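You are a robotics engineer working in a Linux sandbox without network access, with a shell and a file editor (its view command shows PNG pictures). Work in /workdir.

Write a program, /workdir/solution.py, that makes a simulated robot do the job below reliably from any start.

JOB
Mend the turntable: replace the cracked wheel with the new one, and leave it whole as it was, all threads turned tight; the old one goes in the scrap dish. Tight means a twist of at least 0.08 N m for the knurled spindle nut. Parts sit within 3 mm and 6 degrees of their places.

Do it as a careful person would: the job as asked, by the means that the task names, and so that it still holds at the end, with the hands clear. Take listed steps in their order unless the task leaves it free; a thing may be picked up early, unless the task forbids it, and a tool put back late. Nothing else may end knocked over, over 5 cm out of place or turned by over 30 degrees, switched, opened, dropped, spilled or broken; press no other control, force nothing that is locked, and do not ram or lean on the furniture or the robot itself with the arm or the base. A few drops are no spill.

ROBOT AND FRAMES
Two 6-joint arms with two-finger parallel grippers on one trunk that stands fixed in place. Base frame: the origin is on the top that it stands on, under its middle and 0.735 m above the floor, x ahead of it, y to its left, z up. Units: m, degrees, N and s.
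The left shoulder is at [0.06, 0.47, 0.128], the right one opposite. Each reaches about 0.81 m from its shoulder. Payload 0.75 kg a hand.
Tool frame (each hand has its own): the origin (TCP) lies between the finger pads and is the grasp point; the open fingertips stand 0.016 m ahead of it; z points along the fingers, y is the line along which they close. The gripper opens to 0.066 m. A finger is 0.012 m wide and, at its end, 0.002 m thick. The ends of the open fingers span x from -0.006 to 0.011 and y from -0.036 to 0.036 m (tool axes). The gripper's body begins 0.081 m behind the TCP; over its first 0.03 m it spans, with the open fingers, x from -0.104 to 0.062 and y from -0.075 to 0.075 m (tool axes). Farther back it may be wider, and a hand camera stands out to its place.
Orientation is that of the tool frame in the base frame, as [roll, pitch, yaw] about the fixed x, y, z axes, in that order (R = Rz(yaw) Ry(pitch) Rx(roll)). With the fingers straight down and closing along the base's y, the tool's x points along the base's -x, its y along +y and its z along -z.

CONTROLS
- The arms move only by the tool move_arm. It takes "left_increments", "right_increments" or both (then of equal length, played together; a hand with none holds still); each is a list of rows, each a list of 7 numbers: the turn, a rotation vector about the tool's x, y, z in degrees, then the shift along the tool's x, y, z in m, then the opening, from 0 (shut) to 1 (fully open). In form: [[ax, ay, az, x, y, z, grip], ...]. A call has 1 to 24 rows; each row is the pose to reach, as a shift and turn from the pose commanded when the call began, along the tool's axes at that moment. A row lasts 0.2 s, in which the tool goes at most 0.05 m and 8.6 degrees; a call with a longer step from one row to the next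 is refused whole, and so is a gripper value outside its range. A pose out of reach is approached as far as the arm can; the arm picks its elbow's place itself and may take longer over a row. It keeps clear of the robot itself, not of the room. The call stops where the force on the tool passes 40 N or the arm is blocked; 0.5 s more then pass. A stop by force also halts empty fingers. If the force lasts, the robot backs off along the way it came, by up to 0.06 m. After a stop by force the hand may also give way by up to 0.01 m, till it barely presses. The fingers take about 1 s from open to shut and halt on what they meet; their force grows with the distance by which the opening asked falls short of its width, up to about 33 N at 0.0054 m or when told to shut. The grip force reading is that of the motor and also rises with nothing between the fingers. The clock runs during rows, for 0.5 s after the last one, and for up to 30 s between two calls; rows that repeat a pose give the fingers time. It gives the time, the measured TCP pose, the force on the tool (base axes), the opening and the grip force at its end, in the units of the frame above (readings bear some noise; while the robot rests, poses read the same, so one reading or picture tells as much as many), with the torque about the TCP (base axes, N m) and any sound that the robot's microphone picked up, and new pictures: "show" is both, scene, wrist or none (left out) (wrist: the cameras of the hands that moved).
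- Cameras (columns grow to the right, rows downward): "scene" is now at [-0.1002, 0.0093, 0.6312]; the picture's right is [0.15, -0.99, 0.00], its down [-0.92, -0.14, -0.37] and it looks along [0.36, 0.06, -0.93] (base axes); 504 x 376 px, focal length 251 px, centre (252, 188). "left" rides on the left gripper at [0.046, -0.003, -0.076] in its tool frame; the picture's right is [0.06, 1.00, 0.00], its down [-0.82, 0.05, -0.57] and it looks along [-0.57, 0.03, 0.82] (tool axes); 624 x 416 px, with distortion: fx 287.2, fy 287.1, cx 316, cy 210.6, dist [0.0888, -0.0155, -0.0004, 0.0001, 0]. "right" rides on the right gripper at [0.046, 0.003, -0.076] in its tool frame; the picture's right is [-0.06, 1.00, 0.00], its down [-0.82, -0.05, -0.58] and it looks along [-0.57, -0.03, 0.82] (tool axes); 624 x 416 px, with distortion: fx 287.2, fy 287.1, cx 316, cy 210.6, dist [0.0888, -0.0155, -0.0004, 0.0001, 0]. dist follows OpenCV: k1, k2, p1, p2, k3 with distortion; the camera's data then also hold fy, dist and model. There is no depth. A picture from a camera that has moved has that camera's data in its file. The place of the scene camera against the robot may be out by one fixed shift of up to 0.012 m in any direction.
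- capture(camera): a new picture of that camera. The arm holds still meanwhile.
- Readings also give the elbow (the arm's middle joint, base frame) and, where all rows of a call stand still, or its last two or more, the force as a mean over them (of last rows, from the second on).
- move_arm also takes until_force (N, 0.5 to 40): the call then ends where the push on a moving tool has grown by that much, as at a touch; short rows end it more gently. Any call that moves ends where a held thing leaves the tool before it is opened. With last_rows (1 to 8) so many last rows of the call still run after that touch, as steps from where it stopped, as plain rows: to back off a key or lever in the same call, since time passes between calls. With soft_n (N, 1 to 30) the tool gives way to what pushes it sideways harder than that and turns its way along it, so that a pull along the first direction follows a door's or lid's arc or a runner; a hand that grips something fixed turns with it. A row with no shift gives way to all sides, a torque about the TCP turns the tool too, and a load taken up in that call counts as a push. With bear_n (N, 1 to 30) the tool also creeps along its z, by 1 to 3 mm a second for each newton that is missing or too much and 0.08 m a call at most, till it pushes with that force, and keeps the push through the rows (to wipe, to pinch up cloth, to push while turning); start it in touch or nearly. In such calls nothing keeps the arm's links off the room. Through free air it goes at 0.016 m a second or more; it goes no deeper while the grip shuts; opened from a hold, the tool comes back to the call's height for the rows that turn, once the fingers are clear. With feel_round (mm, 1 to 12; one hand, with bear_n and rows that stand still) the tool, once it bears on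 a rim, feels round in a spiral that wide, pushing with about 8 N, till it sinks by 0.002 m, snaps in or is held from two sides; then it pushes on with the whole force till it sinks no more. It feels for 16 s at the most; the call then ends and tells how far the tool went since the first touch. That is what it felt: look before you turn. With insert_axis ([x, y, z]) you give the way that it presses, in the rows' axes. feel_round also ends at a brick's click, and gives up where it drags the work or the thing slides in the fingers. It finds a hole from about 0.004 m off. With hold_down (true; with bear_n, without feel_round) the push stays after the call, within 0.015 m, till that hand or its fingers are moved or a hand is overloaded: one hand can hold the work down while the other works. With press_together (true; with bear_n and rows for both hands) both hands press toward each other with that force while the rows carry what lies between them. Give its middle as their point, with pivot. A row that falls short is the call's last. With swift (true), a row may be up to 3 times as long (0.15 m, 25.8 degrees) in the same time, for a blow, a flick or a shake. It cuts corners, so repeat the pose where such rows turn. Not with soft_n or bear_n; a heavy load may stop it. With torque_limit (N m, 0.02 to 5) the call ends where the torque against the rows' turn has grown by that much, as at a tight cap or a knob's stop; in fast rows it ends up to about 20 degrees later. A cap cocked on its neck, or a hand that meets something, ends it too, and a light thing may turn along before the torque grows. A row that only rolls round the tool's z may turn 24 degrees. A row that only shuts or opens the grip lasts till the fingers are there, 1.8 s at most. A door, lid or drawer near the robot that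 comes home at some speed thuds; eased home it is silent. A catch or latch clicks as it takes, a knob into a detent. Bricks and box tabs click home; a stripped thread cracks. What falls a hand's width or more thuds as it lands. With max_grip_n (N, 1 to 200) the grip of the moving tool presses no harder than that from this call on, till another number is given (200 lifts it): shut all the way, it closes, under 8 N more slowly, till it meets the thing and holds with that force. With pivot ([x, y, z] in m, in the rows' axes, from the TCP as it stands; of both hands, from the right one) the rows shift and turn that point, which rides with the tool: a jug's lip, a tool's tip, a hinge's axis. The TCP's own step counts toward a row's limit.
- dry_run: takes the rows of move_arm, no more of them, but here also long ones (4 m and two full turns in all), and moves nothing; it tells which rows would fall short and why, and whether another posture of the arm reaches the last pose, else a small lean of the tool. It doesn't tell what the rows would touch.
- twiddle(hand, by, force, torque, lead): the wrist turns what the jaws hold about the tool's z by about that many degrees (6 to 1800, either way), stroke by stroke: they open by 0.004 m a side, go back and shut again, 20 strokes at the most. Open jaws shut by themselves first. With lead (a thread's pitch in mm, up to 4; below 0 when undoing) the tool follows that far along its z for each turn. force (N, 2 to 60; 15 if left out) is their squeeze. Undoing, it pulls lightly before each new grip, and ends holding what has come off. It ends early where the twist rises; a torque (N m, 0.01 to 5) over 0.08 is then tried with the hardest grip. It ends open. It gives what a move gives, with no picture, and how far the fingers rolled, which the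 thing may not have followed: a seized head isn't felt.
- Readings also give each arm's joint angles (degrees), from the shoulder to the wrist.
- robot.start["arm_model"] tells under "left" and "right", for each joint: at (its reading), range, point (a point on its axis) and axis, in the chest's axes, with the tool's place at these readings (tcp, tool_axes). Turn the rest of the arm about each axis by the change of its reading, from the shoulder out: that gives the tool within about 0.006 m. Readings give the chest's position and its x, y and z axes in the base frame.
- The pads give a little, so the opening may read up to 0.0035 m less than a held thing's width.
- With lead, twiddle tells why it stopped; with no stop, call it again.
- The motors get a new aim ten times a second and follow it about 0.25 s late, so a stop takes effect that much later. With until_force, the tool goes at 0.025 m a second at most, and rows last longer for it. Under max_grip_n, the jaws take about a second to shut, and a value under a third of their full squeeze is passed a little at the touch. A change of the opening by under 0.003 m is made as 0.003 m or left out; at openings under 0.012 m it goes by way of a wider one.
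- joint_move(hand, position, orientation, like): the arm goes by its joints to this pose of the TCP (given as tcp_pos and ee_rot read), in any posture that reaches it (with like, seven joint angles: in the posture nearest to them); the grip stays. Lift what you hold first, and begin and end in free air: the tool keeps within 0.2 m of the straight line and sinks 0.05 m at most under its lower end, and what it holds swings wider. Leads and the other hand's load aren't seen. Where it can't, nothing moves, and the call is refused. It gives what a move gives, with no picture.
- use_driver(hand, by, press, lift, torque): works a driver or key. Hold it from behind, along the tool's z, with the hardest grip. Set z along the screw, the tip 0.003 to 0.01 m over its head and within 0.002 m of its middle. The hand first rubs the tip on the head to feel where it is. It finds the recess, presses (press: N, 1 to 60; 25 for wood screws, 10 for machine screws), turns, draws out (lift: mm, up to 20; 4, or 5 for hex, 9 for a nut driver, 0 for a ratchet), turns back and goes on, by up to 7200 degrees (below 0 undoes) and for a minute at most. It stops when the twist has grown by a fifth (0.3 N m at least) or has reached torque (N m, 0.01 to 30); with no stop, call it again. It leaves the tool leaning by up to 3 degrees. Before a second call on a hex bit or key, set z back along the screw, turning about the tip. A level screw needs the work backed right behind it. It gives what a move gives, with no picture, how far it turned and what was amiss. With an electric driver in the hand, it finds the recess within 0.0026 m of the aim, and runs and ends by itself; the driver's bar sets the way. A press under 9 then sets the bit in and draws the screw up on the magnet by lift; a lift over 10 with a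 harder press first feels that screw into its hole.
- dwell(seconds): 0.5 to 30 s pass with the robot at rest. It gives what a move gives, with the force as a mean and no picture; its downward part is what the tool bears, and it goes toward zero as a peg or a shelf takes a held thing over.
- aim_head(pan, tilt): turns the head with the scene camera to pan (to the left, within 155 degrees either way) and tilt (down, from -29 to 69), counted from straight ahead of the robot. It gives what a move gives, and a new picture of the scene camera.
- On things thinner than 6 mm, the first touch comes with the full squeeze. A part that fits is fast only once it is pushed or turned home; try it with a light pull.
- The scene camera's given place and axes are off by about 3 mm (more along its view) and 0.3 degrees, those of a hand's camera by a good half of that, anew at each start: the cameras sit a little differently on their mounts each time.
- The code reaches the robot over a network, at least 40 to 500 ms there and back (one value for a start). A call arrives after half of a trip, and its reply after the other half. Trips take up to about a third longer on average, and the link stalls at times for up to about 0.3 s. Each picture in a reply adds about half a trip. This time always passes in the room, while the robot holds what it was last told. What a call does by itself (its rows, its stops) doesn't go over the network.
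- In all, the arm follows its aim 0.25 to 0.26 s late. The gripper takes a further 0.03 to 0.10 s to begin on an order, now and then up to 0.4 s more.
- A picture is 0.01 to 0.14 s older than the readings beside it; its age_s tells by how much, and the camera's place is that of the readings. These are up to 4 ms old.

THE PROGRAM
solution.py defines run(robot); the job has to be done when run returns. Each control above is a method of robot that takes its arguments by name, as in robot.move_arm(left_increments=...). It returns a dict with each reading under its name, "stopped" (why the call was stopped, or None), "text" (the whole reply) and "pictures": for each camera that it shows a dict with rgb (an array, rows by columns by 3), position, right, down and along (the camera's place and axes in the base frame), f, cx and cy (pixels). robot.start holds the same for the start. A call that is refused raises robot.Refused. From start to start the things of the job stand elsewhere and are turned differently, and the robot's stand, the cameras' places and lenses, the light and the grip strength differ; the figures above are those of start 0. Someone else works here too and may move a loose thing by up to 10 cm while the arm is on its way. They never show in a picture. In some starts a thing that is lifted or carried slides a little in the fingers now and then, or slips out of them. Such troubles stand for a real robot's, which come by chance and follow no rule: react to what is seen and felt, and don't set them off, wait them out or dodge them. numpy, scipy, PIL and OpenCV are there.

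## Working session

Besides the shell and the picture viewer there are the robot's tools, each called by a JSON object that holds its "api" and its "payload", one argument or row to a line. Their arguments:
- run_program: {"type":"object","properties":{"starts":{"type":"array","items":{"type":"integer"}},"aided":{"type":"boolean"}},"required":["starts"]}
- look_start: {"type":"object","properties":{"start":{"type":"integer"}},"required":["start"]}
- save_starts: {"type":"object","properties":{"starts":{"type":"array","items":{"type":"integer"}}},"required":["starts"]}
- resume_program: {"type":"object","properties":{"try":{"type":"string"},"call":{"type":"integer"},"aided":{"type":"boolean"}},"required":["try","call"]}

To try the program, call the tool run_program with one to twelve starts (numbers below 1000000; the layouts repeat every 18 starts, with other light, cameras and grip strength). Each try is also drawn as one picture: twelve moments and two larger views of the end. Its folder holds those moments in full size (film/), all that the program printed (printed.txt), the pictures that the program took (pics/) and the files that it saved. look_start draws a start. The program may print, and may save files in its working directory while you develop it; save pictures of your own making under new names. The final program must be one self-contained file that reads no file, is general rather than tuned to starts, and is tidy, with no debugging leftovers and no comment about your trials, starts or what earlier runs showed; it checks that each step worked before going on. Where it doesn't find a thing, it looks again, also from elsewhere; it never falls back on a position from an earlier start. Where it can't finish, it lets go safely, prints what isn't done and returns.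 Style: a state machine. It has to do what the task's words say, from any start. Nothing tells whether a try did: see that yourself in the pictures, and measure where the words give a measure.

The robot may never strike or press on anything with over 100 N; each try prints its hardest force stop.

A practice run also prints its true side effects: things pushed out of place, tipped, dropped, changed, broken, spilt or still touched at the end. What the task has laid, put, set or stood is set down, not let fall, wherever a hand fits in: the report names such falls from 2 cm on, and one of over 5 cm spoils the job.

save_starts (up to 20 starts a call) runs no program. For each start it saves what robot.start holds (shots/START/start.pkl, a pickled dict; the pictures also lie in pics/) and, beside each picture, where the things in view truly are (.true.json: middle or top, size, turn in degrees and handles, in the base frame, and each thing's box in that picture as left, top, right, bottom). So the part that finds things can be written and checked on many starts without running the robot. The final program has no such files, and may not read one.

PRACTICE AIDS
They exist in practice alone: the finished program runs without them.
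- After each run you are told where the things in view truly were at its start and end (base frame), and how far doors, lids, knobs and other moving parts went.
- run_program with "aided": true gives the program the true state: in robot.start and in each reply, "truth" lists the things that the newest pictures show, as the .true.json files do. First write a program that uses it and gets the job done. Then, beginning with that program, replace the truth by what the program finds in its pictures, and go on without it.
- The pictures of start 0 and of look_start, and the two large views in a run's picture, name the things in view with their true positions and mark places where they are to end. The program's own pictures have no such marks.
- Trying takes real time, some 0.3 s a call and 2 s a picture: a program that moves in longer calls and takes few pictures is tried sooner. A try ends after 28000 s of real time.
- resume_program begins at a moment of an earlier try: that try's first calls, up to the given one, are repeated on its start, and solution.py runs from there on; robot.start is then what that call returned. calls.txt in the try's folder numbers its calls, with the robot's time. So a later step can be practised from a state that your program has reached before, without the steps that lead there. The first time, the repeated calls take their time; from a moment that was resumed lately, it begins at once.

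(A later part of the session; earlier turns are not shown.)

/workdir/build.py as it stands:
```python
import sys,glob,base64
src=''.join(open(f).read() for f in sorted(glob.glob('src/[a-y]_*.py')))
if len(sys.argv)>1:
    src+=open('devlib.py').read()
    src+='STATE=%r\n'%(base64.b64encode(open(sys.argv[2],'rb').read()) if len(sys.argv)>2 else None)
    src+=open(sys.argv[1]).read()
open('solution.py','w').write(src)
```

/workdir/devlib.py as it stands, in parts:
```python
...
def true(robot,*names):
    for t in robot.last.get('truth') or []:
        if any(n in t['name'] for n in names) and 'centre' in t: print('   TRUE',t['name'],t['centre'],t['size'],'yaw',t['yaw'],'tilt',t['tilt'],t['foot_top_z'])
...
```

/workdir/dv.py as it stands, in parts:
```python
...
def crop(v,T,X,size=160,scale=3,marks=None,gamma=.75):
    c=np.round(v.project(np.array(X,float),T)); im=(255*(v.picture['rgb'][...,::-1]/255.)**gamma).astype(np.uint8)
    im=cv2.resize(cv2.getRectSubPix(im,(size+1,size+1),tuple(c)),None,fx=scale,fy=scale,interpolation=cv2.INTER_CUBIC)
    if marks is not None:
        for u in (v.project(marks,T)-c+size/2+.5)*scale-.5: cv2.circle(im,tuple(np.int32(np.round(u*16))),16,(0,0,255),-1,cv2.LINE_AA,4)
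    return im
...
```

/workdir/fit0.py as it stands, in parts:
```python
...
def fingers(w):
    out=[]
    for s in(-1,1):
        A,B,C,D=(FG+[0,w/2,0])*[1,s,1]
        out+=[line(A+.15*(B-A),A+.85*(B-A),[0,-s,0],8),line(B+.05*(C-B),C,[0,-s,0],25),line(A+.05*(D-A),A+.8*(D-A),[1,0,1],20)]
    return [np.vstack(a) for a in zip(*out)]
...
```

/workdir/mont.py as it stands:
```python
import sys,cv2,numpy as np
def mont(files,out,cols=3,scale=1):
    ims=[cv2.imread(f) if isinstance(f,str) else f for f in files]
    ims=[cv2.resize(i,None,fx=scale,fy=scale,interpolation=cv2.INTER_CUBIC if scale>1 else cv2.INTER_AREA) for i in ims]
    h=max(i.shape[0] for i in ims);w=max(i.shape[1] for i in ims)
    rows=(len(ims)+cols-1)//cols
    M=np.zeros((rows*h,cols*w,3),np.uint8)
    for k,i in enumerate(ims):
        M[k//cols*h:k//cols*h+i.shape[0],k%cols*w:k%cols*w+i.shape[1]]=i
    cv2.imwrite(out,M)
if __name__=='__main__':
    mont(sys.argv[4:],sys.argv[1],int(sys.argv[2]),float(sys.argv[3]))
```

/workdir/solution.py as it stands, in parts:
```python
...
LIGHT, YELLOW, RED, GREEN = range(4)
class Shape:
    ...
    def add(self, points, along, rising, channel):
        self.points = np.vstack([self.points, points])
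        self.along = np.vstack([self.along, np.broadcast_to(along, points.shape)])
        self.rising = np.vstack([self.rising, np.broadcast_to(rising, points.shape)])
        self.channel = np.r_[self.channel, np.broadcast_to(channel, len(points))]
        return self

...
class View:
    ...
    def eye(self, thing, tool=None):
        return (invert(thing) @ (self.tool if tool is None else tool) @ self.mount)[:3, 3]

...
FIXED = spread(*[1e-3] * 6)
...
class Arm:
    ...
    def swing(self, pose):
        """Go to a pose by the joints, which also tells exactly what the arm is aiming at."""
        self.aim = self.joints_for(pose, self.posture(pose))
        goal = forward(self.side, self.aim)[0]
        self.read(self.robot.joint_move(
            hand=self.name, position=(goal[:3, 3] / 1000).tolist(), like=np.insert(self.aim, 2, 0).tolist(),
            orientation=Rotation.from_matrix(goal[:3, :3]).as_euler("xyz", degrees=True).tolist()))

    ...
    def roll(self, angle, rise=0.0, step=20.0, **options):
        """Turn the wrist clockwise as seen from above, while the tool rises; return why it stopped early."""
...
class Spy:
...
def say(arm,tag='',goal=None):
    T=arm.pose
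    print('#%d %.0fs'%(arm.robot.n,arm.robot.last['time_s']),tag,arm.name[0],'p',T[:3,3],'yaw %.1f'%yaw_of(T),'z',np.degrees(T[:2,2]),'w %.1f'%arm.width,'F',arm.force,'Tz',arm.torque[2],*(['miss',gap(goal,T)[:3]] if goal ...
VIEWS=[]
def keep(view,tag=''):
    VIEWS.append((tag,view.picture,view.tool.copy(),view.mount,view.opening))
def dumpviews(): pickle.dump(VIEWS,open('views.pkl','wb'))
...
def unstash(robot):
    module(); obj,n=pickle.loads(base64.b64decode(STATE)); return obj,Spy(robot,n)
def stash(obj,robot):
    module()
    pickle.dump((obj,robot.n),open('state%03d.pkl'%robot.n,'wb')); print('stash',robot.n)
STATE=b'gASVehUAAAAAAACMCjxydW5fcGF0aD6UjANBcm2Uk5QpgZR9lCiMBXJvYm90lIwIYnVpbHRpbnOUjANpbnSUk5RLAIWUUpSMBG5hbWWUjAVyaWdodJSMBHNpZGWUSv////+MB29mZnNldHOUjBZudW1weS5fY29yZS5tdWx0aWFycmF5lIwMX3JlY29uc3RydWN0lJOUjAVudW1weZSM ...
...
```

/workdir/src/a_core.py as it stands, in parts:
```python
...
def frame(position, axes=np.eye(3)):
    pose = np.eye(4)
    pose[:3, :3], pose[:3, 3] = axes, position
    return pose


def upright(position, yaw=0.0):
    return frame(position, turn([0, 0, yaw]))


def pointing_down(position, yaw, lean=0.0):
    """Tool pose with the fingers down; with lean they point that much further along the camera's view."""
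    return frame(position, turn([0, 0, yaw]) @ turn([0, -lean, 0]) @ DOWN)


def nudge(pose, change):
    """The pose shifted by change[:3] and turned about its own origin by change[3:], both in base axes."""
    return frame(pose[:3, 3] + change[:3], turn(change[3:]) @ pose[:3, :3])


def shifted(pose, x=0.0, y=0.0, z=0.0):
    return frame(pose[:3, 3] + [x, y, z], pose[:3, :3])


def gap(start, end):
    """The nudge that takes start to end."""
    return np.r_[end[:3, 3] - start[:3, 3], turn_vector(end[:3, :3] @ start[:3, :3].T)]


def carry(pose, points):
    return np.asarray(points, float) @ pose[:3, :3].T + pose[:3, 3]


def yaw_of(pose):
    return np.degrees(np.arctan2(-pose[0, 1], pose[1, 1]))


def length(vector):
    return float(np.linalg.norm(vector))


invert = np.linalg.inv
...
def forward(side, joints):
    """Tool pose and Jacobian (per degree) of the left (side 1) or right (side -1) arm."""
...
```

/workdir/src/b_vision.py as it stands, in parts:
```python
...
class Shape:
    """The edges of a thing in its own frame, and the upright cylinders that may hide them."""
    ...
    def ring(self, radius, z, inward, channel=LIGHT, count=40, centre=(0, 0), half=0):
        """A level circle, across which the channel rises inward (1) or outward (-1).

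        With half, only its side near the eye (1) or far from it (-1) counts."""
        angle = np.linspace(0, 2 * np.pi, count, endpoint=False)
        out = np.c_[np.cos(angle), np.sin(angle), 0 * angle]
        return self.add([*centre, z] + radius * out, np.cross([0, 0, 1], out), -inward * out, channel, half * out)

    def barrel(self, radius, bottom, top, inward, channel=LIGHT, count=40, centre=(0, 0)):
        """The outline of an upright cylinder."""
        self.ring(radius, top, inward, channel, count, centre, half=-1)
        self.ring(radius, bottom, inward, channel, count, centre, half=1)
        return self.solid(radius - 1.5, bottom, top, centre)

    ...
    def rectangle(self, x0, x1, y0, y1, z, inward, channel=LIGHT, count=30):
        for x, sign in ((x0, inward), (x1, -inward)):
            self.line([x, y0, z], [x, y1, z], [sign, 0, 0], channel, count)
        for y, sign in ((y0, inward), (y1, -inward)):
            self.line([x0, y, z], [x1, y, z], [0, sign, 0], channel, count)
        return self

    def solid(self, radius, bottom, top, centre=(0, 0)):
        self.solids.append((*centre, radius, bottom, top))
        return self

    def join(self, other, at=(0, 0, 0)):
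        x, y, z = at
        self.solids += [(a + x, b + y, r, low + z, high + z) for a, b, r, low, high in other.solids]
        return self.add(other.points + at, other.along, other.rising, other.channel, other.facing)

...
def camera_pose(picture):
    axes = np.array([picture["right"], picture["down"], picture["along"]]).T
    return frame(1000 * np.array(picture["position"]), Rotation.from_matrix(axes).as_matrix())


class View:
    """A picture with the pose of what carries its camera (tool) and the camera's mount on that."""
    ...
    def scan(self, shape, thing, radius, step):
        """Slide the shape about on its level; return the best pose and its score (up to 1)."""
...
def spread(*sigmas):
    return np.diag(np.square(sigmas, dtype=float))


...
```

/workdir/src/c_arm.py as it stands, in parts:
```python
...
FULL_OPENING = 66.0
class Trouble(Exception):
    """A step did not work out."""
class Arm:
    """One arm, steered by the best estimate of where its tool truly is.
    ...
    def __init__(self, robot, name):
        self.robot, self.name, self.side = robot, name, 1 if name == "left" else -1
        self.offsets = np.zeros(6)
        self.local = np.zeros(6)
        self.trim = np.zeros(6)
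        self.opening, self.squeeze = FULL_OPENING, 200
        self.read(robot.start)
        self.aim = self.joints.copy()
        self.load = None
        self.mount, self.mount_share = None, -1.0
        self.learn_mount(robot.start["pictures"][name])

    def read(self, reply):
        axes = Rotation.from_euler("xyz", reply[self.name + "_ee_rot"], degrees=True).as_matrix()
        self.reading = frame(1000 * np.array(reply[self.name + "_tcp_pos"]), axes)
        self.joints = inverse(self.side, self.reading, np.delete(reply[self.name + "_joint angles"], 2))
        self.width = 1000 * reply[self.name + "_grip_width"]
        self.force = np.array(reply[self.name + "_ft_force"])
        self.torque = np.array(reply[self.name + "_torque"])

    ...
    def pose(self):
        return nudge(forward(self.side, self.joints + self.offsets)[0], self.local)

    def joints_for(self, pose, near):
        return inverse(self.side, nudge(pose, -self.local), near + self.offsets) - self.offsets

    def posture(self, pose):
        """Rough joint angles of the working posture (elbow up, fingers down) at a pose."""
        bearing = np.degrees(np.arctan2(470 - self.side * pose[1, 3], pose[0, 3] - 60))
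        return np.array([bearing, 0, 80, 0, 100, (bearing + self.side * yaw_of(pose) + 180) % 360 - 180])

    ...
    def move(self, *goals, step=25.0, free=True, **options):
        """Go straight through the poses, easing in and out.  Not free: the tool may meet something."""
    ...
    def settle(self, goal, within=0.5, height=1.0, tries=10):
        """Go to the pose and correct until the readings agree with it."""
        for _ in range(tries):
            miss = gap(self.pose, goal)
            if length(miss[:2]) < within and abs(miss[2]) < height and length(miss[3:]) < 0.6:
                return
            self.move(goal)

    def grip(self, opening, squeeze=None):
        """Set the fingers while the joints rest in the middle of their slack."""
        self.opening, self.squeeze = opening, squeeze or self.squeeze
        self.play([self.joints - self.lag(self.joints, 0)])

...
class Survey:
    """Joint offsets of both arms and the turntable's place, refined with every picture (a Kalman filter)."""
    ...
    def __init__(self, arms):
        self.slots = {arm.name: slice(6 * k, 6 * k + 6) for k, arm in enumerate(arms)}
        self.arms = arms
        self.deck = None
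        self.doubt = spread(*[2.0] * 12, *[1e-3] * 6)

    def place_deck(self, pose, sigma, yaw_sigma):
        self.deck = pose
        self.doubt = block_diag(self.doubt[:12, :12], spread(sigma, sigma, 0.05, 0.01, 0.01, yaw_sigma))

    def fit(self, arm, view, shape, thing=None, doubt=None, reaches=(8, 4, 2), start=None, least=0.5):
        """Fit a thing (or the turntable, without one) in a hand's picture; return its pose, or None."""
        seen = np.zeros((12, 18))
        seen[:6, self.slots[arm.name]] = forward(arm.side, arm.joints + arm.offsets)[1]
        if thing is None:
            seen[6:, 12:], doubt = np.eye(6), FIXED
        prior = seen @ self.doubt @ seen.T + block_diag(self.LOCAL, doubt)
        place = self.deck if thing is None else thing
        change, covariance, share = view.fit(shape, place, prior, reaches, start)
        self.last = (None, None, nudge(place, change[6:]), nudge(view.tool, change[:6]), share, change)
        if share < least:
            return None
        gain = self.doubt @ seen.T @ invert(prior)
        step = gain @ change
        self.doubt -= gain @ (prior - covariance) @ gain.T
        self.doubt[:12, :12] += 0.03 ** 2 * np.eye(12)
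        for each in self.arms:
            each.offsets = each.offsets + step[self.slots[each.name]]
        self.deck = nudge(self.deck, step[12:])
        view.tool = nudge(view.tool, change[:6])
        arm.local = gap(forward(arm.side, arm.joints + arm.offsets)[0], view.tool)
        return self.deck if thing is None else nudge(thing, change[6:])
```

View /workdir/v/a.png

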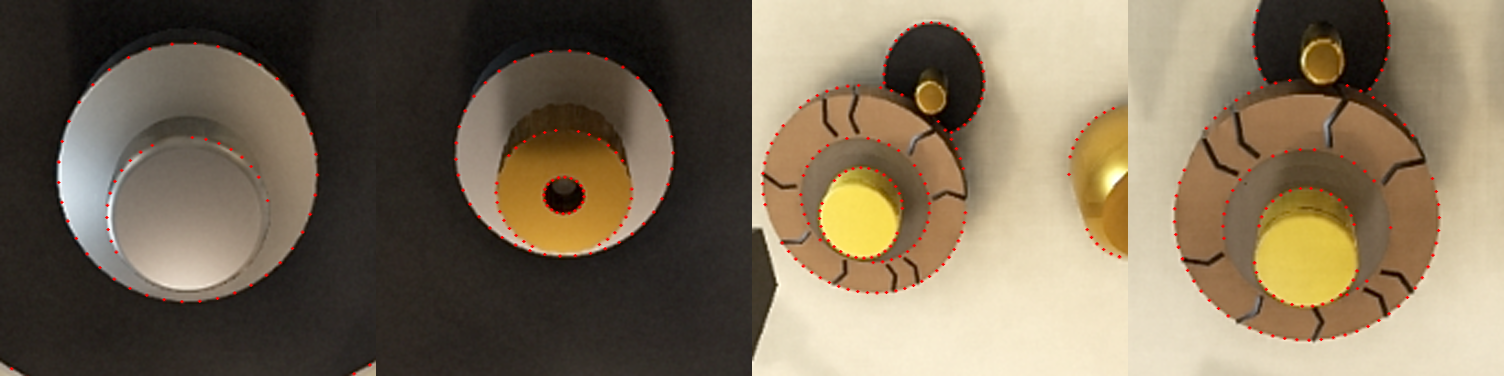

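```bash
cd /workdir/src && cat > d_parts.py <<'E'
# ---------------------------------------------------------------- the things

PLATE = 52.0
PIN = (37.2, -46.8)
MOTOR = (10.55, -46.8)
TIP = 15.8
PITCH = 1.0
THREAD = 6.0


class Part:
    """A round part.  Its frame lies in the middle of its foot, and its seat is given in the turntable's frame.

    It is pinched at the given height, where it is width wide; entry is how far above its seat it meets its pin."""

    def __init__(self, name, radius, height, width, pinch, seat, entry, shape):
        self.name, self.radius, self.height, self.width, self.pinch = name, radius, height, width, pinch
        self.seat, self.entry, self.shape = np.array(seat, float), entry, shape
        self.seated = True
        self.pose = None


def plate_shape(count=50):
    """The turntable's frame lies on the table under the spindle, with x toward the tone arm."""
    return Shape().rectangle(-99, 169, -99, 99, PLATE, 1, count=count)


def drive_shape():
    return (Shape().barrel(10.9, PLATE, 53.6, -1, centre=MOTOR).solid(3, 54, 69, MOTOR)
            .barrel(13, PLATE, 76.2, -1, ANY).solid(4, 76, 106))


def wheel(name, brass):
    shape = Shape().barrel(22.1, 0, 9, 1, ANY, 60).ring(14.1, 9, 1, ANY).ring(14.1, 9, 1 if brass else -1, YELLOW)
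    return Part(name, 22, 9, 43.5, 2.0, (*PIN, 59.1), 17, shape)


def make_parts():
    weight = (Shape().ring(26, 16.5, 1, ANY, 60).ring(14.7, 33.2, 1, ANY, 16)
              .solid(24, 0, 16).solid(13.5, 16, 33))
    nut = (Shape().ring(10.9, 12, 1, ANY).ring(10.9, 12, 1, YELLOW, 30).ring(3.2, 12, -1, count=16)
           .solid(10, 0, 12))
    platter = (Shape().ring(84, 27.4, -1, count=100).ring(19, 40, 1)
               .solid(88, 0, 26).solid(17.5, 26, 40))
    clip = Shape().barrel(8.1, 0, 10, 1, ANY, 30).barrel(8.1, 0, 10, 1, YELLOW, 30)
    return (Part("record weight", 26, 34, 29.5, 19.5, (0, 0, 100.4), 12, weight),
            Part("spindle nut", 11, 12, 21, 2.5, (0, 0, 100.4), THREAD, nut),
            Part("platter", 88, 40, 37, 29.5, (0, 0, 60.4), 26, platter),
            Part("axle clip", 8, 10, 15.5, 2.0, (*PIN, 68.3), 7.7, clip),
            wheel("cracked wheel", False), wheel("new wheel", True))

E
cat > e_job.py <<'E'
# ---------------------------------------------------------------- the job

RESTING = spread(6, 6, 0.8, 0.2, 0.2, 0.01)


class Job:
    def __init__(self, robot):
        self.robot = robot
        self.right, self.left = Arm(robot, "right"), Arm(robot, "left")
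        self.survey = Survey([self.right, self.left])
        self.parts = make_parts()
        self.weight, self.nut, self.platter, self.clip, self.old, self.new = self.parts
        self.new.seated = False
        self.dish = None

    # ---- where things are

    def on_deck(self, u, v, z):
        return self.survey.deck @ frame([u, v, z])

    def place_of(self, part):
        return self.on_deck(*part.seat) if part.seated else part.pose

    def deck_shape(self):
        shape = plate_shape()
        if self.platter.seated:
            shape.join(self.platter.shape, self.platter.seat)
            if self.weight.seated:
                return shape.join(self.weight.shape, self.weight.seat)
            return shape.solid(11, 100, 118) if self.nut.seated else shape
        shape.join(drive_shape())
        for part in (self.clip, self.old, self.new):
            if part.seated:
                shape.solid(part.radius, part.seat[2], part.seat[2] + part.height, PIN)
        return shape

    def scene_view(self):
        picture = self.robot.capture(camera="scene")["pictures"]["scene"]
        return View(picture, camera_pose(picture))

    def find_deck(self, view):
        disc = Shape().ring(85, 87, -1, count=30).ring(26, 117, 1, count=10)
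        centre = view.scan(disc, upright([200, -50, 0]), 360, 6)[0][:3, 3]
        outline = plate_shape(12).solid(88, 60, 87)
        turned = max((view.scan(outline, upright(centre, yaw), 4, 4) for yaw in range(0, 360, 3)), key=lambda s: s[1])
        deck = upright(centre, yaw_of(turned[0]))
        prior = block_diag(spread(0.1, 0.1, 7, 0.3, 0.3, 0.3), spread(10, 10, 0.01, 0.01, 0.01, 4))
        change, _, share = view.fit(self.deck_shape(), deck, prior, (5, 3, 2))
        if share < 0.5:
            raise Trouble("the turntable is not in view")
        self.survey.place_deck(upright(deck[:3, 3] + change[6:9], yaw_of(deck) + change[11]), 6, 1)

    def find_dish(self, view):
        outline = Shape().rectangle(-55, 55, -50, 50, 14, 1, RED, 8)
        dish, _ = view.scan(Shape().ring(54, 14, 1, RED, 24), upright([150, 100, 0]), 400, 12)
        dish, score = max((view.scan(outline, upright(dish[:3, 3], yaw), 16, 4) for yaw in range(-180, 0, 6)),
                          key=lambda s: s[1])
        if score < 0.7:
            raise Trouble("the scrap dish is not in view")
        self.dish = dish

    def look(self, arm):
        """A picture of the hand's camera; near the turntable it also tells where the hand truly is."""
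        view = arm.view()
        if length((view.tool - self.on_deck(35, 0, 0))[:2, 3]) < 230:
            shape = self.deck_shape()
            if self.survey.fit(arm, view, shape) is None:
                for radius, step in ((20, 3), (120, 5)):
                    found, _ = view.scan(shape, self.survey.deck, radius, step)
                    if self.survey.fit(arm, view, shape, moved=gap(self.survey.deck, found)):
                        break
        return view

    def spot(self, view, part, guess, radius):
        """The part's pose, if it stands upright within the radius of the guess."""
        found, score = view.scan(part.shape, guess, radius, max(1.5, part.radius / 20, radius / 60))
        prior = block_diag(FIXED, RESTING)
        change, _, share = view.fit(part.shape, found, prior, (6, 3, 2))
        self.seen = (score, share, change[6:])
        return nudge(found, change[6:]) if score > 0.45 and share > 0.55 else None

    def see_load(self, arm, view, part):
        """Measure how the part lies in the fingers."""
        held = arm.load[1]
        bare = View(view.picture, np.eye(4), arm.mount, arm.width)
        for tilt in (4, 0.2):
            prior = block_diag(FIXED, spread(3, 0.7, 3, min(tilt, 1), tilt, 0.01))
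            change, _, share = bare.fit(part.shape, held, prior, (12, 6, 3, 2))
            if length(change[9:]) > 2.5:
                break
        self.seen = (0, share, change[6:])
        if share < 0.4:
            raise Trouble(f"the {part.name} does not sit well in the fingers")
        arm.load = (part.shape, nudge(held, change[6:]))

    # ---- going about

    def travel(self, arm, goal):
        """Up, across and down to the goal, no higher than the things on the way call for."""
        start, hang, radius = arm.pose, TIP, 60
        if arm.load:
            hang, radius = max(TIP, arm.load[1][2, 3]), max(60, arm.load[0].solids[0][2] + 15)
        way = carry(invert(self.on_deck(35, 0, 0)), np.linspace(start[:3, 3], goal[:3, 3], 30))
        crosses = (np.abs(way[:, :2]) < [140 + radius, 105 + radius]).all(1).any()
        top = (134 if self.weight.seated else 118 if self.nut.seated else 108) if crosses else 40
        level = top + 12 + hang
        if length((goal - start)[:2, 3]) < 12:
            return arm.move(goal)
        corners = [shifted(pose, z=level - pose[2, 3]) for pose in (start, goal) if pose[2, 3] < level - 2]
        arm.move(*corners, goal, step=15 if arm.load else 25)

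    def park(self, arm):
        self.travel(arm, pointing_down([290, 330 * arm.side, 190], -90 * arm.side))

    def approach(self, arm, place, yaw=None):
        """Yaw and lean with which the arm works at a place: upright if it reaches that far."""
        if yaw is None:
            yaw = yaw_of(self.survey.deck) if arm is self.right else -90
        for lean in range(0, 45, 5):
            above = pointing_down([*place[:2, 3], max(place[2, 3] + 50, 145)], yaw, lean)
            joints = arm.joints_for(above, arm.posture(above))
            if joints[2] > 36 and length(gap(forward(arm.side, joints + arm.offsets)[0], above)) < 5:
                return yaw, lean
        raise Trouble(f"the {arm.name} arm does not reach that far")

    def grasp(self, part, place, yaw, lean=0):
        """The tool's pose that pinches the part standing at a place."""
        ahead = 0.5 if part is self.nut else 2.5
        pinch = place[:3, 3] + [0, 0, part.pinch + 5 * np.sin(np.radians(lean))]
        return pointing_down(pinch, yaw, lean) @ frame([-ahead, 0, -TIP])

    def holding_at(self, arm, place, yaw):
        """The tool's pose that brings its load upright to a place."""
        held = arm.load[1]
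        spin = yaw - yaw_of(upright([0, 0, 0]) @ invert(held))
        return upright(place[:3, 3], spin) @ invert(held)

    # ---- handling

    def locate(self, arm, part, yaw=None):
        """Hover over the part with open fingers; return the pose that grasps it."""
        place = self.place_of(part)
        for _ in range(5):
            way = self.approach(arm, place, yaw)
            self.travel(arm, shifted(self.grasp(part, place, *way), z=part.height - part.pinch + 14))
            view = self.look(arm)
            guess = self.place_of(part) if part.seated else place
            found = self.spot(view, part, guess, 6 if part.seated else 30)
            if found is None:
                raise Trouble(f"the {part.name} is not where it was")
            part.pose = found
            if length((found - place)[:2, 3]) < 8:
                return self.grasp(part, found, *way)
            place = found
        raise Trouble(f"the {part.name} does not stay in view")

    def close_on(self, arm, part, place):
        arm.grip(0, 200)
        if abs(arm.width - part.width) > 3:
            raise Trouble(f"the fingers closed to {arm.width:.0f} mm on the {part.name}")
        arm.load = (part.shape, invert(arm.pose) @ place)

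    def pick(self, arm, part, yaw=None):
        goal = self.locate(arm, part, yaw)
        arm.move(goal)
        arm.settle(goal, within=0.8)
        self.close_on(arm, part, part.pose)
        self.lift(arm, part)

    def lift(self, arm, part):
        """Draw the gripped part straight up, off its pin if it is on one."""
        start = arm.pose
        self.survey.deck_touched()
        for pull in np.arange(4, 17, 1.5):
            arm.move(shifted(start, z=pull), free=False)
            if arm.pose[2, 3] > start[2, 3] + max(1.5, pull - 3.5):
                break
        else:
            raise Trouble(f"the {part.name} does not come off")
        arm.move(shifted(start, z=(part.entry if part.seated else 4) + 8), step=8)
        part.seated = False
        self.see_load(arm, self.look(arm), part)

    def lower(self, arm, goal, below=8.0):
        """Lower the tool in small steps until its load rests on something; return how far above the goal."""
        for depth in np.arange(0, below, 1.5):
            arm.move(shifted(goal, z=-depth), free=False)
            if arm.pose[2, 3] > goal[2, 3] - depth + 1.3:
                break
        return arm.pose[2, 3] - goal[2, 3]

    def let_go(self, arm, part):
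        part.pose = upright((arm.pose @ arm.load[1])[:3, 3])
        arm.load = None
        arm.grip(min(part.width + 12, FULL_OPENING))
        arm.trim[:] = 0
        arm.move(shifted(arm.pose, z=part.height - part.pinch + 14))
        arm.grip(FULL_OPENING)

    def put(self, arm, part, place, yaw=None):
        """Set the load down on a level surface and see that it stands there."""
        yaw, lean = self.approach(arm, place, yaw)
        self.travel(arm, shifted(self.holding_at(arm, place, yaw), z=12))
        self.see_load(arm, self.look(arm), part)
        goal = self.holding_at(arm, place, yaw)
        arm.move(shifted(goal, z=3))
        self.lower(arm, goal)
        self.let_go(arm, part)
        found = self.spot(self.look(arm), part, place, 15)
        if found is None:
            raise Trouble(f"the {part.name} is not where it was set down")
        part.pose = found

E
cd /workdir && python3 - <<'E'
s=open('src/c_arm.py').read()
a=s.index("    def fit(self, arm, view")
s=s[:a]+'''    def deck_touched(self):
        self.doubt[12:, 12:] += spread(1, 1, 0, 0, 0, 0.5)

    def fit(self, arm, view, shape, moved=None):
        """Fit the turntable in a hand's picture, perhaps far from where it was thought to be; None if that fails."""
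        doubt, start, reaches = self.doubt.copy(), None, (8, 4, 2)
        seen = np.zeros((12, 18))
        seen[:6, self.slots[arm.name]] = forward(arm.side, arm.joints + arm.offsets)[1]
        seen[6:, 12:] = np.eye(6)
        if moved is not None:
            start, reaches = np.r_[np.zeros(6), moved], (24, 16, 10, 5, 2)
            if arm.name in self.calibrated:
                doubt[12:, 12:] += spread(50, 50, 0, 0, 0, 10)
        prior = seen @ doubt @ seen.T + block_diag(self.LOCAL, FIXED)
        change, covariance, share = view.fit(shape, self.deck, prior, reaches, start)
        self.last = (share, change)
        if share < 0.6:
            return None
        gain = doubt @ seen.T @ invert(prior)
        step = gain @ change
        self.doubt = doubt - gain @ (prior - covariance) @ gain.T + spread(*[0.03] * 12, *[0] * 6)
        for each in self.arms:
            each.offsets = each.offsets + step[self.slots[each.name]]
        self.deck = nudge(self.deck, step[12:])
        self.calibrated.add(arm.name)
        view.tool = nudge(view.tool, change[:6])
        arm.local = gap(forward(arm.side, arm.joints + arm.offsets)[0], view.tool)
        return share

'''
s=s.replace("        self.arms = arms\n","        self.arms, self.calibrated = arms, set()\n")
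open('src/c_arm.py','w').write(s)
E
python3 - <<'E'
import sys; sys.path.insert(0,'/workdir')
import os; os.chdir('/workdir')
from dv import *
class Rb: pass
for s in range(18):
    rb=Rb(); rb.start=pickle.load(open(f'shots/{s}/start.pkl','rb')); J=Job(rb)
    tr={t['name']:t for t in json.load(open(glob.glob(f'shots/{s}/pics/*scene*.true.json')[0]))['things']}
    p=rb.start['pictures']['scene']; v=View(p,camera_pose(p)); J.find_deck(v); J.find_dish(v)
    w,sc=v.scan(J.new.shape,upright([200,150,12]),300,3)
    print(s,J.dish[:2,3]-1000*np.array(tr['scrap dish']['centre'][:2]),round((yaw_of(J.dish)-tr['scrap dish']['yaw']+90)%180-90),w[:2,3]-1000*np.array(tr['new wheel']['centre'][:2]),'%.2f'%sc,J.approach(J.left,J.on_deck(80,0,52)),J.approach(J.right,J.on_deck(80,0,52))[1],J.approach(J.right,J.on_deck(*PIN,52))[1])
E
```

```text
Traceback (most recent call last):
  File "<stdin>", line 10, in <module>
KeyError: 'scrap dish'
```

```bash
cd /workdir && cat > t9.py <<'E'
from dv import *
class Rb: pass
for s in range(18):
    rb=Rb(); rb.start=pickle.load(open(f'shots/{s}/start.pkl','rb')); J=Job(rb)
    tr={t['name']:t for t in json.load(open(glob.glob(f'shots/{s}/pics/*scene*.true.json')[0]))['things']}
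    p=rb.start['pictures']['scene']; v=View(p,camera_pose(p)); J.find_deck(v); J.find_dish(v)
    w,sc=v.scan(J.new.shape,upright([200,150,12]),300,3); d=tr['turntable scrap']
    print(s,J.dish[:2,3]-1000*np.array(d['top'][:2]),round((yaw_of(J.dish)-d['yaw']+90)%180-90),w[:2,3]-1000*np.array(tr['new wheel']['centre'][:2]),'%.2f'%sc,J.approach(J.left,J.on_deck(80,0,52)),J.approach(J.right,J.on_deck(80,0,52))[1],J.approach(J.right,J.on_deck(*PIN,52))[1])
E
python3 t9.py
```

```text
0 [2. 2.] -1 [7. 2.] 0.85 (-90, 5) 0 0
1 [0. 2.] 0 [3. 1.] 0.86 (-90, 10) 0 0
2 [-1.  7.] -3 [0. 7.] 0.92 (-90, 0) 0 0
3 [1. 5.] 0 [2. 5.] 0.79 (-90, 0) 0 0
4 [2. 6.] -1 [6. 3.] 0.77 (-90, 0) 0 0
5 [-4. -1.] 1 [1. 1.] 0.79 (-90, 0) 0 0
6 [4. 1.] -2 [9. 0.] 0.79 (-90, 25) 0 0
7 [0. 5.] -2 [3. 5.] 0.86 (-90, 0) 0 0
8 [4. 3.] -3 [6. 0.] 0.85 (-90, 0) 0 0
9 [-2.  1.] 0 [1. 2.] 0.81 (-90, 0) 0 0
10 [0. 4.] 3 [9. 2.] 0.76 (-90, 0) 0 0
11 [1. 7.] 3 [3. 7.] 0.87 (-90, 5) 0 0
12 [5. 5.] -1 [10.  2.] 0.88 (-90, 15) 0 0
13 [1. 4.] -1 [5. 3.] 0.88 (-90, 5) 0 0
14 [8. 0.] -5 [14.  0.] 0.90 (-90, 0) 0 0
15 [1. 8.] -1 [ 9. 11.] 0.86 (-90, 0) 0 0
16 [11. 11.] 4 [6. 9.] 0.79 (-90, 10) 0 0
17 [-4.  9.] 0 [0. 8.] 0.84 (-90, 15) 0 0
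```

```bash
cd /workdir/src && cat > f_states.py <<'E'
    def slide_on(self, arm, part, depth=4.0):
        """Bring the load over its pin and start it on; return the tool's pose with the part home."""
        yaw = yaw_of(self.survey.deck)
        self.travel(arm, shifted(self.holding_at(arm, self.on_deck(*part.seat), yaw), z=part.entry + 6))
        for attempt in range(12):
            if attempt % 2 == 0:
                self.see_load(arm, self.look(arm), part)
            side = 0.35 * np.sqrt(max(attempt - 1, 0)) * np.array([np.cos(2.4 * attempt), np.sin(2.4 * attempt)])
            home = shifted(self.holding_at(arm, self.on_deck(*part.seat), yaw), *side)
            arm.settle(shifted(home, z=part.entry + 2.5), within=0.45)
            self.survey.deck_touched()
            arm.move(shifted(home, z=part.entry - depth), step=2.5, free=False)
            if arm.pose[2, 3] < home[2, 3] + part.entry - depth + 2:
                return shifted(home, *(arm.pose - home)[:2, 3])
            arm.move(shifted(home, z=part.entry + 3))
        raise Trouble(f"the {part.name} does not go on")

    def check_seated(self, arm, part):
        view = self.look(arm)
        found = self.spot(view, part, self.on_deck(*part.seat), 4)
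        if found is None or length((found - self.on_deck(*part.seat))[:3, 3]) > 2:
            raise Trouble(f"the {part.name} is not home")

    def mount(self, part):
        arm = self.right
        self.pick(arm, part)
        home = self.slide_on(arm, part)
        arm.move(shifted(home, z=2), step=4, free=False)
        self.lower(arm, home)
        self.let_go(arm, part)
        part.seated = True
        self.check_seated(arm, part)

    def nut_rise(self, view):
        """How far the nut stands above the hub."""
        prior = block_diag(FIXED, spread(0.3, 0.3, 3, 0.2, 0.2, 0.01))
        change, _, share = view.fit(self.nut.shape, self.on_deck(0, 0, self.nut.seat[2] + self.rise), prior, (6, 3, 2))
        self.seen = (0, share, change[6:])
        if share < 0.5:
            raise Trouble("the nut is not seen on the spindle")
        self.rise += change[8]
        return self.rise

    def grip_nut(self, wrist, squeeze):
        """Swing the open fingers back to a wrist angle and take the nut on the wrist's axis."""
        arm = self.right
        arm.grip(self.nut.width + 12)
        arm.roll(wrist - arm.joints[5])
        goal = self.grasp(self.nut, self.on_deck(0, 0, self.nut.seat[2] + self.rise), yaw_of(arm.pose))
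        arm.settle(goal, within=0.7)
        arm.grip(0, squeeze)
        if abs(arm.width - self.nut.width) > 3:
            raise Trouble("the fingers missed the nut")
        self.survey.deck_touched()

    # ---- the states; each returns the next

    def survey_table(self):
        for arm in (self.left, self.right):
            arm.swing(pointing_down([290, 330 * arm.side, 250], -90 * arm.side))
        view = self.scene_view()
        self.find_deck(view)
        self.find_dish(view)
        self.new.pose, score = view.scan(self.new.shape, upright([200, 150, 12]), 300, 3)
        for arm, views in ((self.right, ((-30, 0, 230, 0), (0, 20, 200, -45), (0, 0, 200, 45))),
                           (self.left, ((200, 0, 220, 0), (160, 0, 190, 25)))):
            for u, v, z, spin in views:
                place = self.on_deck(u, v, z - 50)
                self.travel(arm, pointing_down(self.on_deck(u, v, z)[:3, 3], *self.approach(arm, place, spin - 90 * arm.side)))
                self.look(arm)
            if arm.name not in self.survey.calibrated:
                raise Trouble(f"the {arm.name} hand does not see the turntable")
            if arm is self.right:
                self.park(arm)
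        self.park(self.left)
        return "remove_weight"

    def remove_weight(self):
        self.pick(self.right, self.weight)
        self.put(self.right, self.weight, upright([0, -285, 0]), 90)
        return "remove_nut"

    def remove_nut(self):
        arm, nut = self.right, self.nut
        self.rise = 0.0
        arm.move(self.locate(arm, nut))
        for _ in range(14):
            self.grip_nut(150, 200)
            arm.roll(-300, rise=PITCH * 300 / 360)
            before = self.rise
            self.nut_rise(self.look(arm))
            if self.rise > THREAD - 0.1 or (self.rise > THREAD - 1 and self.rise < before + 0.3):
                break
        else:
            raise Trouble("the nut does not come undone")
        arm.roll(yaw_of(arm.pose) - 90 + 360 * (yaw_of(arm.pose) < 90))
        arm.load = (nut.shape, invert(arm.pose) @ self.on_deck(0, 0, nut.seat[2] + self.rise))
        self.lift(arm, nut)
        self.put(arm, nut, upright([10, -205, 0]), 90)
        return "remove_platter"

    def remove_platter(self):
        self.pick(self.right, self.platter)
        self.put(self.right, self.platter, upright([265, -470, 0]), 90)
        return "remove_clip"

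    def remove_clip(self):
        self.pick(self.right, self.clip)
        self.put(self.right, self.clip, self.on_deck(-50, 0, PLATE))
        return "remove_old_wheel"

    def remove_old_wheel(self):
        self.pick(self.right, self.old)
        self.put(self.right, self.old, self.on_deck(80, 5, PLATE))
        self.park(self.right)
        return "scrap_old_wheel"

    def scrap_old_wheel(self):
        self.pick(self.left, self.old)
        self.put(self.left, self.old, shifted(self.dish, z=4))
        return "fetch_new_wheel"

    def fetch_new_wheel(self):
        self.pick(self.left, self.new)
        self.put(self.left, self.new, self.on_deck(80, 5, PLATE))
        self.park(self.left)
        return "fit_new_wheel"

    def fit_new_wheel(self):
        self.mount(self.new)
        return "fit_clip"

E
cd /workdir && cat > trace.py <<'E'
def wrap(cls,name,after):
    f=getattr(cls,name)
    def g(self,*a,**k):
        try: r=f(self,*a,**k)
        except Trouble as e:
            if name in('spot','see_load','nut_rise'): after(self,None,*a)
            raise
        after(self,r,*a); return r
    setattr(cls,name,g)
def _look(J,v,arm):
    keep(v,J.state); VIEWS[-1]+=(J.survey.deck.copy(),arm.name,J.robot.n,arm.joints.copy(),arm.aim.copy(),arm.load and arm.load[1])
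    sh,ch=J.survey.__dict__.pop('last',(None,None))
    print('  #%d v%d %s'%(J.robot.n,len(VIEWS)-1,arm.name[0]),*(['%.2f'%sh,np.round(ch[:6],1),'deck',np.round(J.survey.deck[:2,3],1)] if sh is not None else []))
def rel(J,T): return np.round((invert(J.survey.deck)@T)[:3,3],1)
def _spot(J,r,view,part,guess,radius):
    print('     spot',part.name,'%.2f %.2f'%J.seen[:2],None if r is None else (np.round(r[:3,3],1).tolist(),rel(J,r).tolist()))
def _load(J,r,arm,view,part): print('     load',part.name,'%.2f'%J.seen[1],np.round(J.seen[2][:5],1),'at',np.round(arm.load[1][:3,3],1))
def _play(A,r,aims):
    if VERBOSE or r: say(A,str(r or ''))
VERBOSE=False
wrap(Job,'look',_look); wrap(Job,'spot',_spot); wrap(Job,'see_load',_load); wrap(Arm,'play',_play)
wrap(Job,'nut_rise',lambda J,r,v:print('     rise %.2f %.2f'%(J.rise,J.seen[1])))
wrap(Job,'lower',lambda J,r,arm,*a:print('     lowered %.1f'%r,arm.force))
wrap(Job,'close_on',lambda J,r,arm,*a:print('     width %.1f'%arm.width))
def begin(robot):
    if STATE:
        J,robot=unstash(robot); J.robot=J.right.robot=J.left.robot=robot
        for p,q in zip(J.parts,make_parts()): p.__dict__.update({k:v for k,v in q.__dict__.items() if k not in('pose','seated')})
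    else:
        robot=Spy(robot); J=Job(robot); J.state='survey_table'
    return J,robot
def drive(J,robot,until=None):
    try:
        while J.state!=until and hasattr(J,J.state):
            print('==',J.state,'%.0fs'%robot.last['time_s']); stash(J,robot); J.state=getattr(J,J.state)()
        stash(J,robot)
    finally: dumpviews()
E
cat > e7.py <<'E'
def run(robot):
    J,robot=begin(robot); drive(J,robot)
E
python3 - <<'E'
s=open('build.py').read()
s=s.replace("    src+=open(sys.argv[1]).read()","    src+=open('trace.py').read()+open(sys.argv[1]).read()")
open('build.py','w').write(s)
E
mv trace.py tracing.py; sed -i 's/trace.py/tracing.py/' build.py; python3 build.py e7.py; python3 -m py_compile solution.py
```

```text
(no output)
```

{"api": "run_program", "payload": {
  "starts": [6]
}}

```text
start 6: the program crashed; ended at 155 s after 88 calls; force stops 0; side effects: none; picture: runs/021_start6/film.png
truly, at the start (base frame, m): turntable middle [0.175, -0.192, 0.054], turned 91.0 degrees; new wheel middle [0.251, 0.159, 0.017], turned 103.0 degrees; platter middle [0.176, -0.227, 0.08], turned 91.0 degrees; record weight middle [0.176, -0.227, 0.117], turned 91.0 degrees; turntable scrap top [0.002, 0.167, 0.004], turned 104.0 degrees; spares tray middle [0.209, 0.185, 0.006], turned 103.0 degrees
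truly, at the end (base frame, m): turntable middle [0.174, -0.195, 0.054], turned 90.0 degrees; new wheel middle [0.251, 0.159, 0.017], turned 103.0 degrees; platter middle [0.174, -0.229, 0.08], turned 90.0 degrees; record weight middle [0.007, -0.289, 0.017], turned 87.0 degrees; knurled spindle nut middle [0.174, -0.23, 0.112], turned -104.0 degrees; turntable scrap top [0.002, 0.167, 0.004], turned 104.0 degrees; spares tray middle [0.209, 0.185, 0.006], turned 103.0 degrees; scrap dish middle [0.002, 0.167, 0.011], turned 104.0 degrees; turntable leaflet middle [-0.196, -0.086, 0.133], turned 94.0 degrees
4]
     load record weight 0.78 [-0.7  0.5  0.   0.   0. ] at [ 3.2 -0.1 36.4]
  #26 v7 r 0.00 [ 0.1 -0.3 -0.3 -0.  -0.   0. ] deck [ 173.  -225.4]
     load record weight 0.65 [-0.4  0.1  5.4 -0.   0.1] at [ 2.8 -0.  41.8]
     lowered -1.1 [ 4.7 -1.5 27.9]
  #34 v8 r 0.44 [0.1 0.1 0.  0.  0.  0. ] deck [ 173.  -225.4]
     spot record weight 0.78 0.84 ([0.7, -284.3, 0.7], [-55.7, 173.3, 0.7])
== remove_nut 58s
stash 34
  #36 v9 r 0.91 [ 0.3  0.  -0.2 -0.  -0.1  0. ] deck [ 172.9 -225.3]
     spot spindle nut 0.94 0.93 ([172.7, -225.3, 100.6], [-0.0, 0.2, 100.6])
  #45 v10 r 0.78 [-0.1  0.3  0.2 -0.1  0.   0. ] deck [ 172.5 -226.1]
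     rise 1.83 0.90
  #51 v11 r 0.87 [ 0.2  0.2 -0.4 -0.1  0.   0. ] deck [ 172.3 -226.5]
     rise 2.75 0.89
  #56 v12 r 0.91 [-0.   0.1  0.2  0.1  0.   0.1] deck [ 172.3 -226.7]
     rise 3.50 0.95
  #62 v13 r 0.87 [ 0.1 -0.  -0.1 -0.1  0.  -0. ] deck [ 172.1 -226.8]
     rise 4.41 0.97
  #68 v14 r 0.88 [ 0.   0.   0.1 -0.  -0.1 -0. ] deck [ 172.1 -226.8]
     rise 5.12 0.89
  #73 v15 r 0.90 [-0.   0.1 -0.2  0.   0.   0. ] deck [ 172.2 -226.9]
     rise 5.82 0.95
  #79 v16 r 0.93 [-0.   0.   0.2  0.   0.  -0. ] deck [ 172.1 -227. ]
     rise 6.68 0.84
#88 154s stopped in row 1 (right hand): the held thing left the tool; the commanded pose is now the measured one r p [ 172.71 -225.7   140.3 ] yaw 90.6 z [ 0.08 -0.02] w 0.0 F [0.1 0.4 0.4] Tz -0.04
Traceback (most recent call last):
  File "solution.py", line 994, in run
    J,robot=begin(robot); drive(J,robot)
                          ~~~~~^^^^^^^^^
  File "solution.py", line 990, in drive
    print('==',J.state,'%.0fs'%robot.last['time_s']); stash(J,robot); J.state=getattr(J,J.state)()
                                                                              ~~~~~~~~~~~~~~~~~~^^
  File "solution.py", line 890, in remove_nut
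    self.lift(arm, nut)
    ~~~~~~~~~^^^^^^^^^^
  File "solution.py", line 754, in lift
    arm.move(shifted(start, z=pull), free=False)
    ~~~~~~~~^^^^^^^^^^^^^^^^^^^^^^^^^^^^^^^^^^^^
  File "solution.py", line 459, in move
    raise Trouble(f"the {self.name} arm was stopped: {stopped}")
<run_path>.Trouble: the right arm was stopped: stopped in row 1 (right hand): the held thing left the tool; the commanded pose is now the measured one
```

```bash
cd /workdir && head -20 runs/021_start6/printed.txt | cut -c1-170; tail -12 runs/021_start6/calls.txt; python3 - <<'E'
from dv import *
V=views('021_start6'); I=np.eye(4)
mont([crop(V[i],V[i].tool,[0,0,15],200,1.8) for i in(6,7,10,16)],'v/a.png',4,1)
for i in (6,7,10,16): print(V[i].tool[:3,3],V[i].opening)
E
```

```text
== survey_table 0s
stash 0
  #5 v0 r 0.90 [ 5.2 -7.3 -2.  -2.5 -0.3 -2.2] deck [ 174.6 -226.8]
  #7 v1 r 0.81 [-1.1  0.4  0.2 -0.  -0.1 -0.3] deck [ 174.2 -226.1]
  #9 v2 r 0.93 [ 1.1 -0.4  0.5 -0.1  0.2  0.2] deck [ 174.3 -226.5]
  #12 v3 l 0.89 [-4.6 -0.4  4.2 -0.5  0.7 -1.5] deck [ 173.3 -225.8]
  #14 v4 l 0.89 [ 1.4  0.3  0.6 -0.2 -0.1 -0.2] deck [ 173.7 -225.8]
== remove_weight 34s
stash 15
  #17 v5 r 0.88 [-1.9  0.7 -0.2  0.1 -0.1 -0.2] deck [ 173.2 -225.7]
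     spot record weight 0.90 0.89 ([173.2, -225.7, 100.4], [0.0, -0.0, 100.4])
     width 28.8
  #23 v6 r 0.99 [ 0.3 -0.4  0.1 -0.   0.  -0. ] deck [ 173.  -225.4]
     load record weight 0.78 [-0.7  0.5  0.   0.   0. ] at [ 3.2 -0.1 36.4]
  #26 v7 r 0.00 [ 0.1 -0.3 -0.3 -0.  -0.   0. ] deck [ 173.  -225.4]
     load record weight 0.65 [-0.4  0.1  5.4 -0.   0.1] at [ 2.8 -0.  41.8]
     lowered -1.1 [ 4.7 -1.5 27.9]
  #34 v8 r 0.44 [0.1 0.1 0.  0.  0.  0. ] deck [ 173.  -225.4]
     spot record weight 0.78 0.84 ([0.7, -284.3, 0.7], [-55.7, 173.3, 0.7])
== remove_nut 58s
77 140.0 s move_arm
78 143.9 s move_arm
79 144.1 s capture
80 146.7 s move_arm
81 147.6 s move_arm
82 148.5 s move_arm
83 149.4 s move_arm
84 150.3 s move_arm
85 151.2 s move_arm
86 152.1 s move_arm
87 152.9 s move_arm
88 154.4 s move_arm
[ 173.26 -222.05  156.99] 28.8
[   0.57 -281.86   47.21] 28.400000000000002
[ 173.56 -225.45  120.68] 20.8
[ 172.17 -226.97  125.61] 20.400000000000002
```

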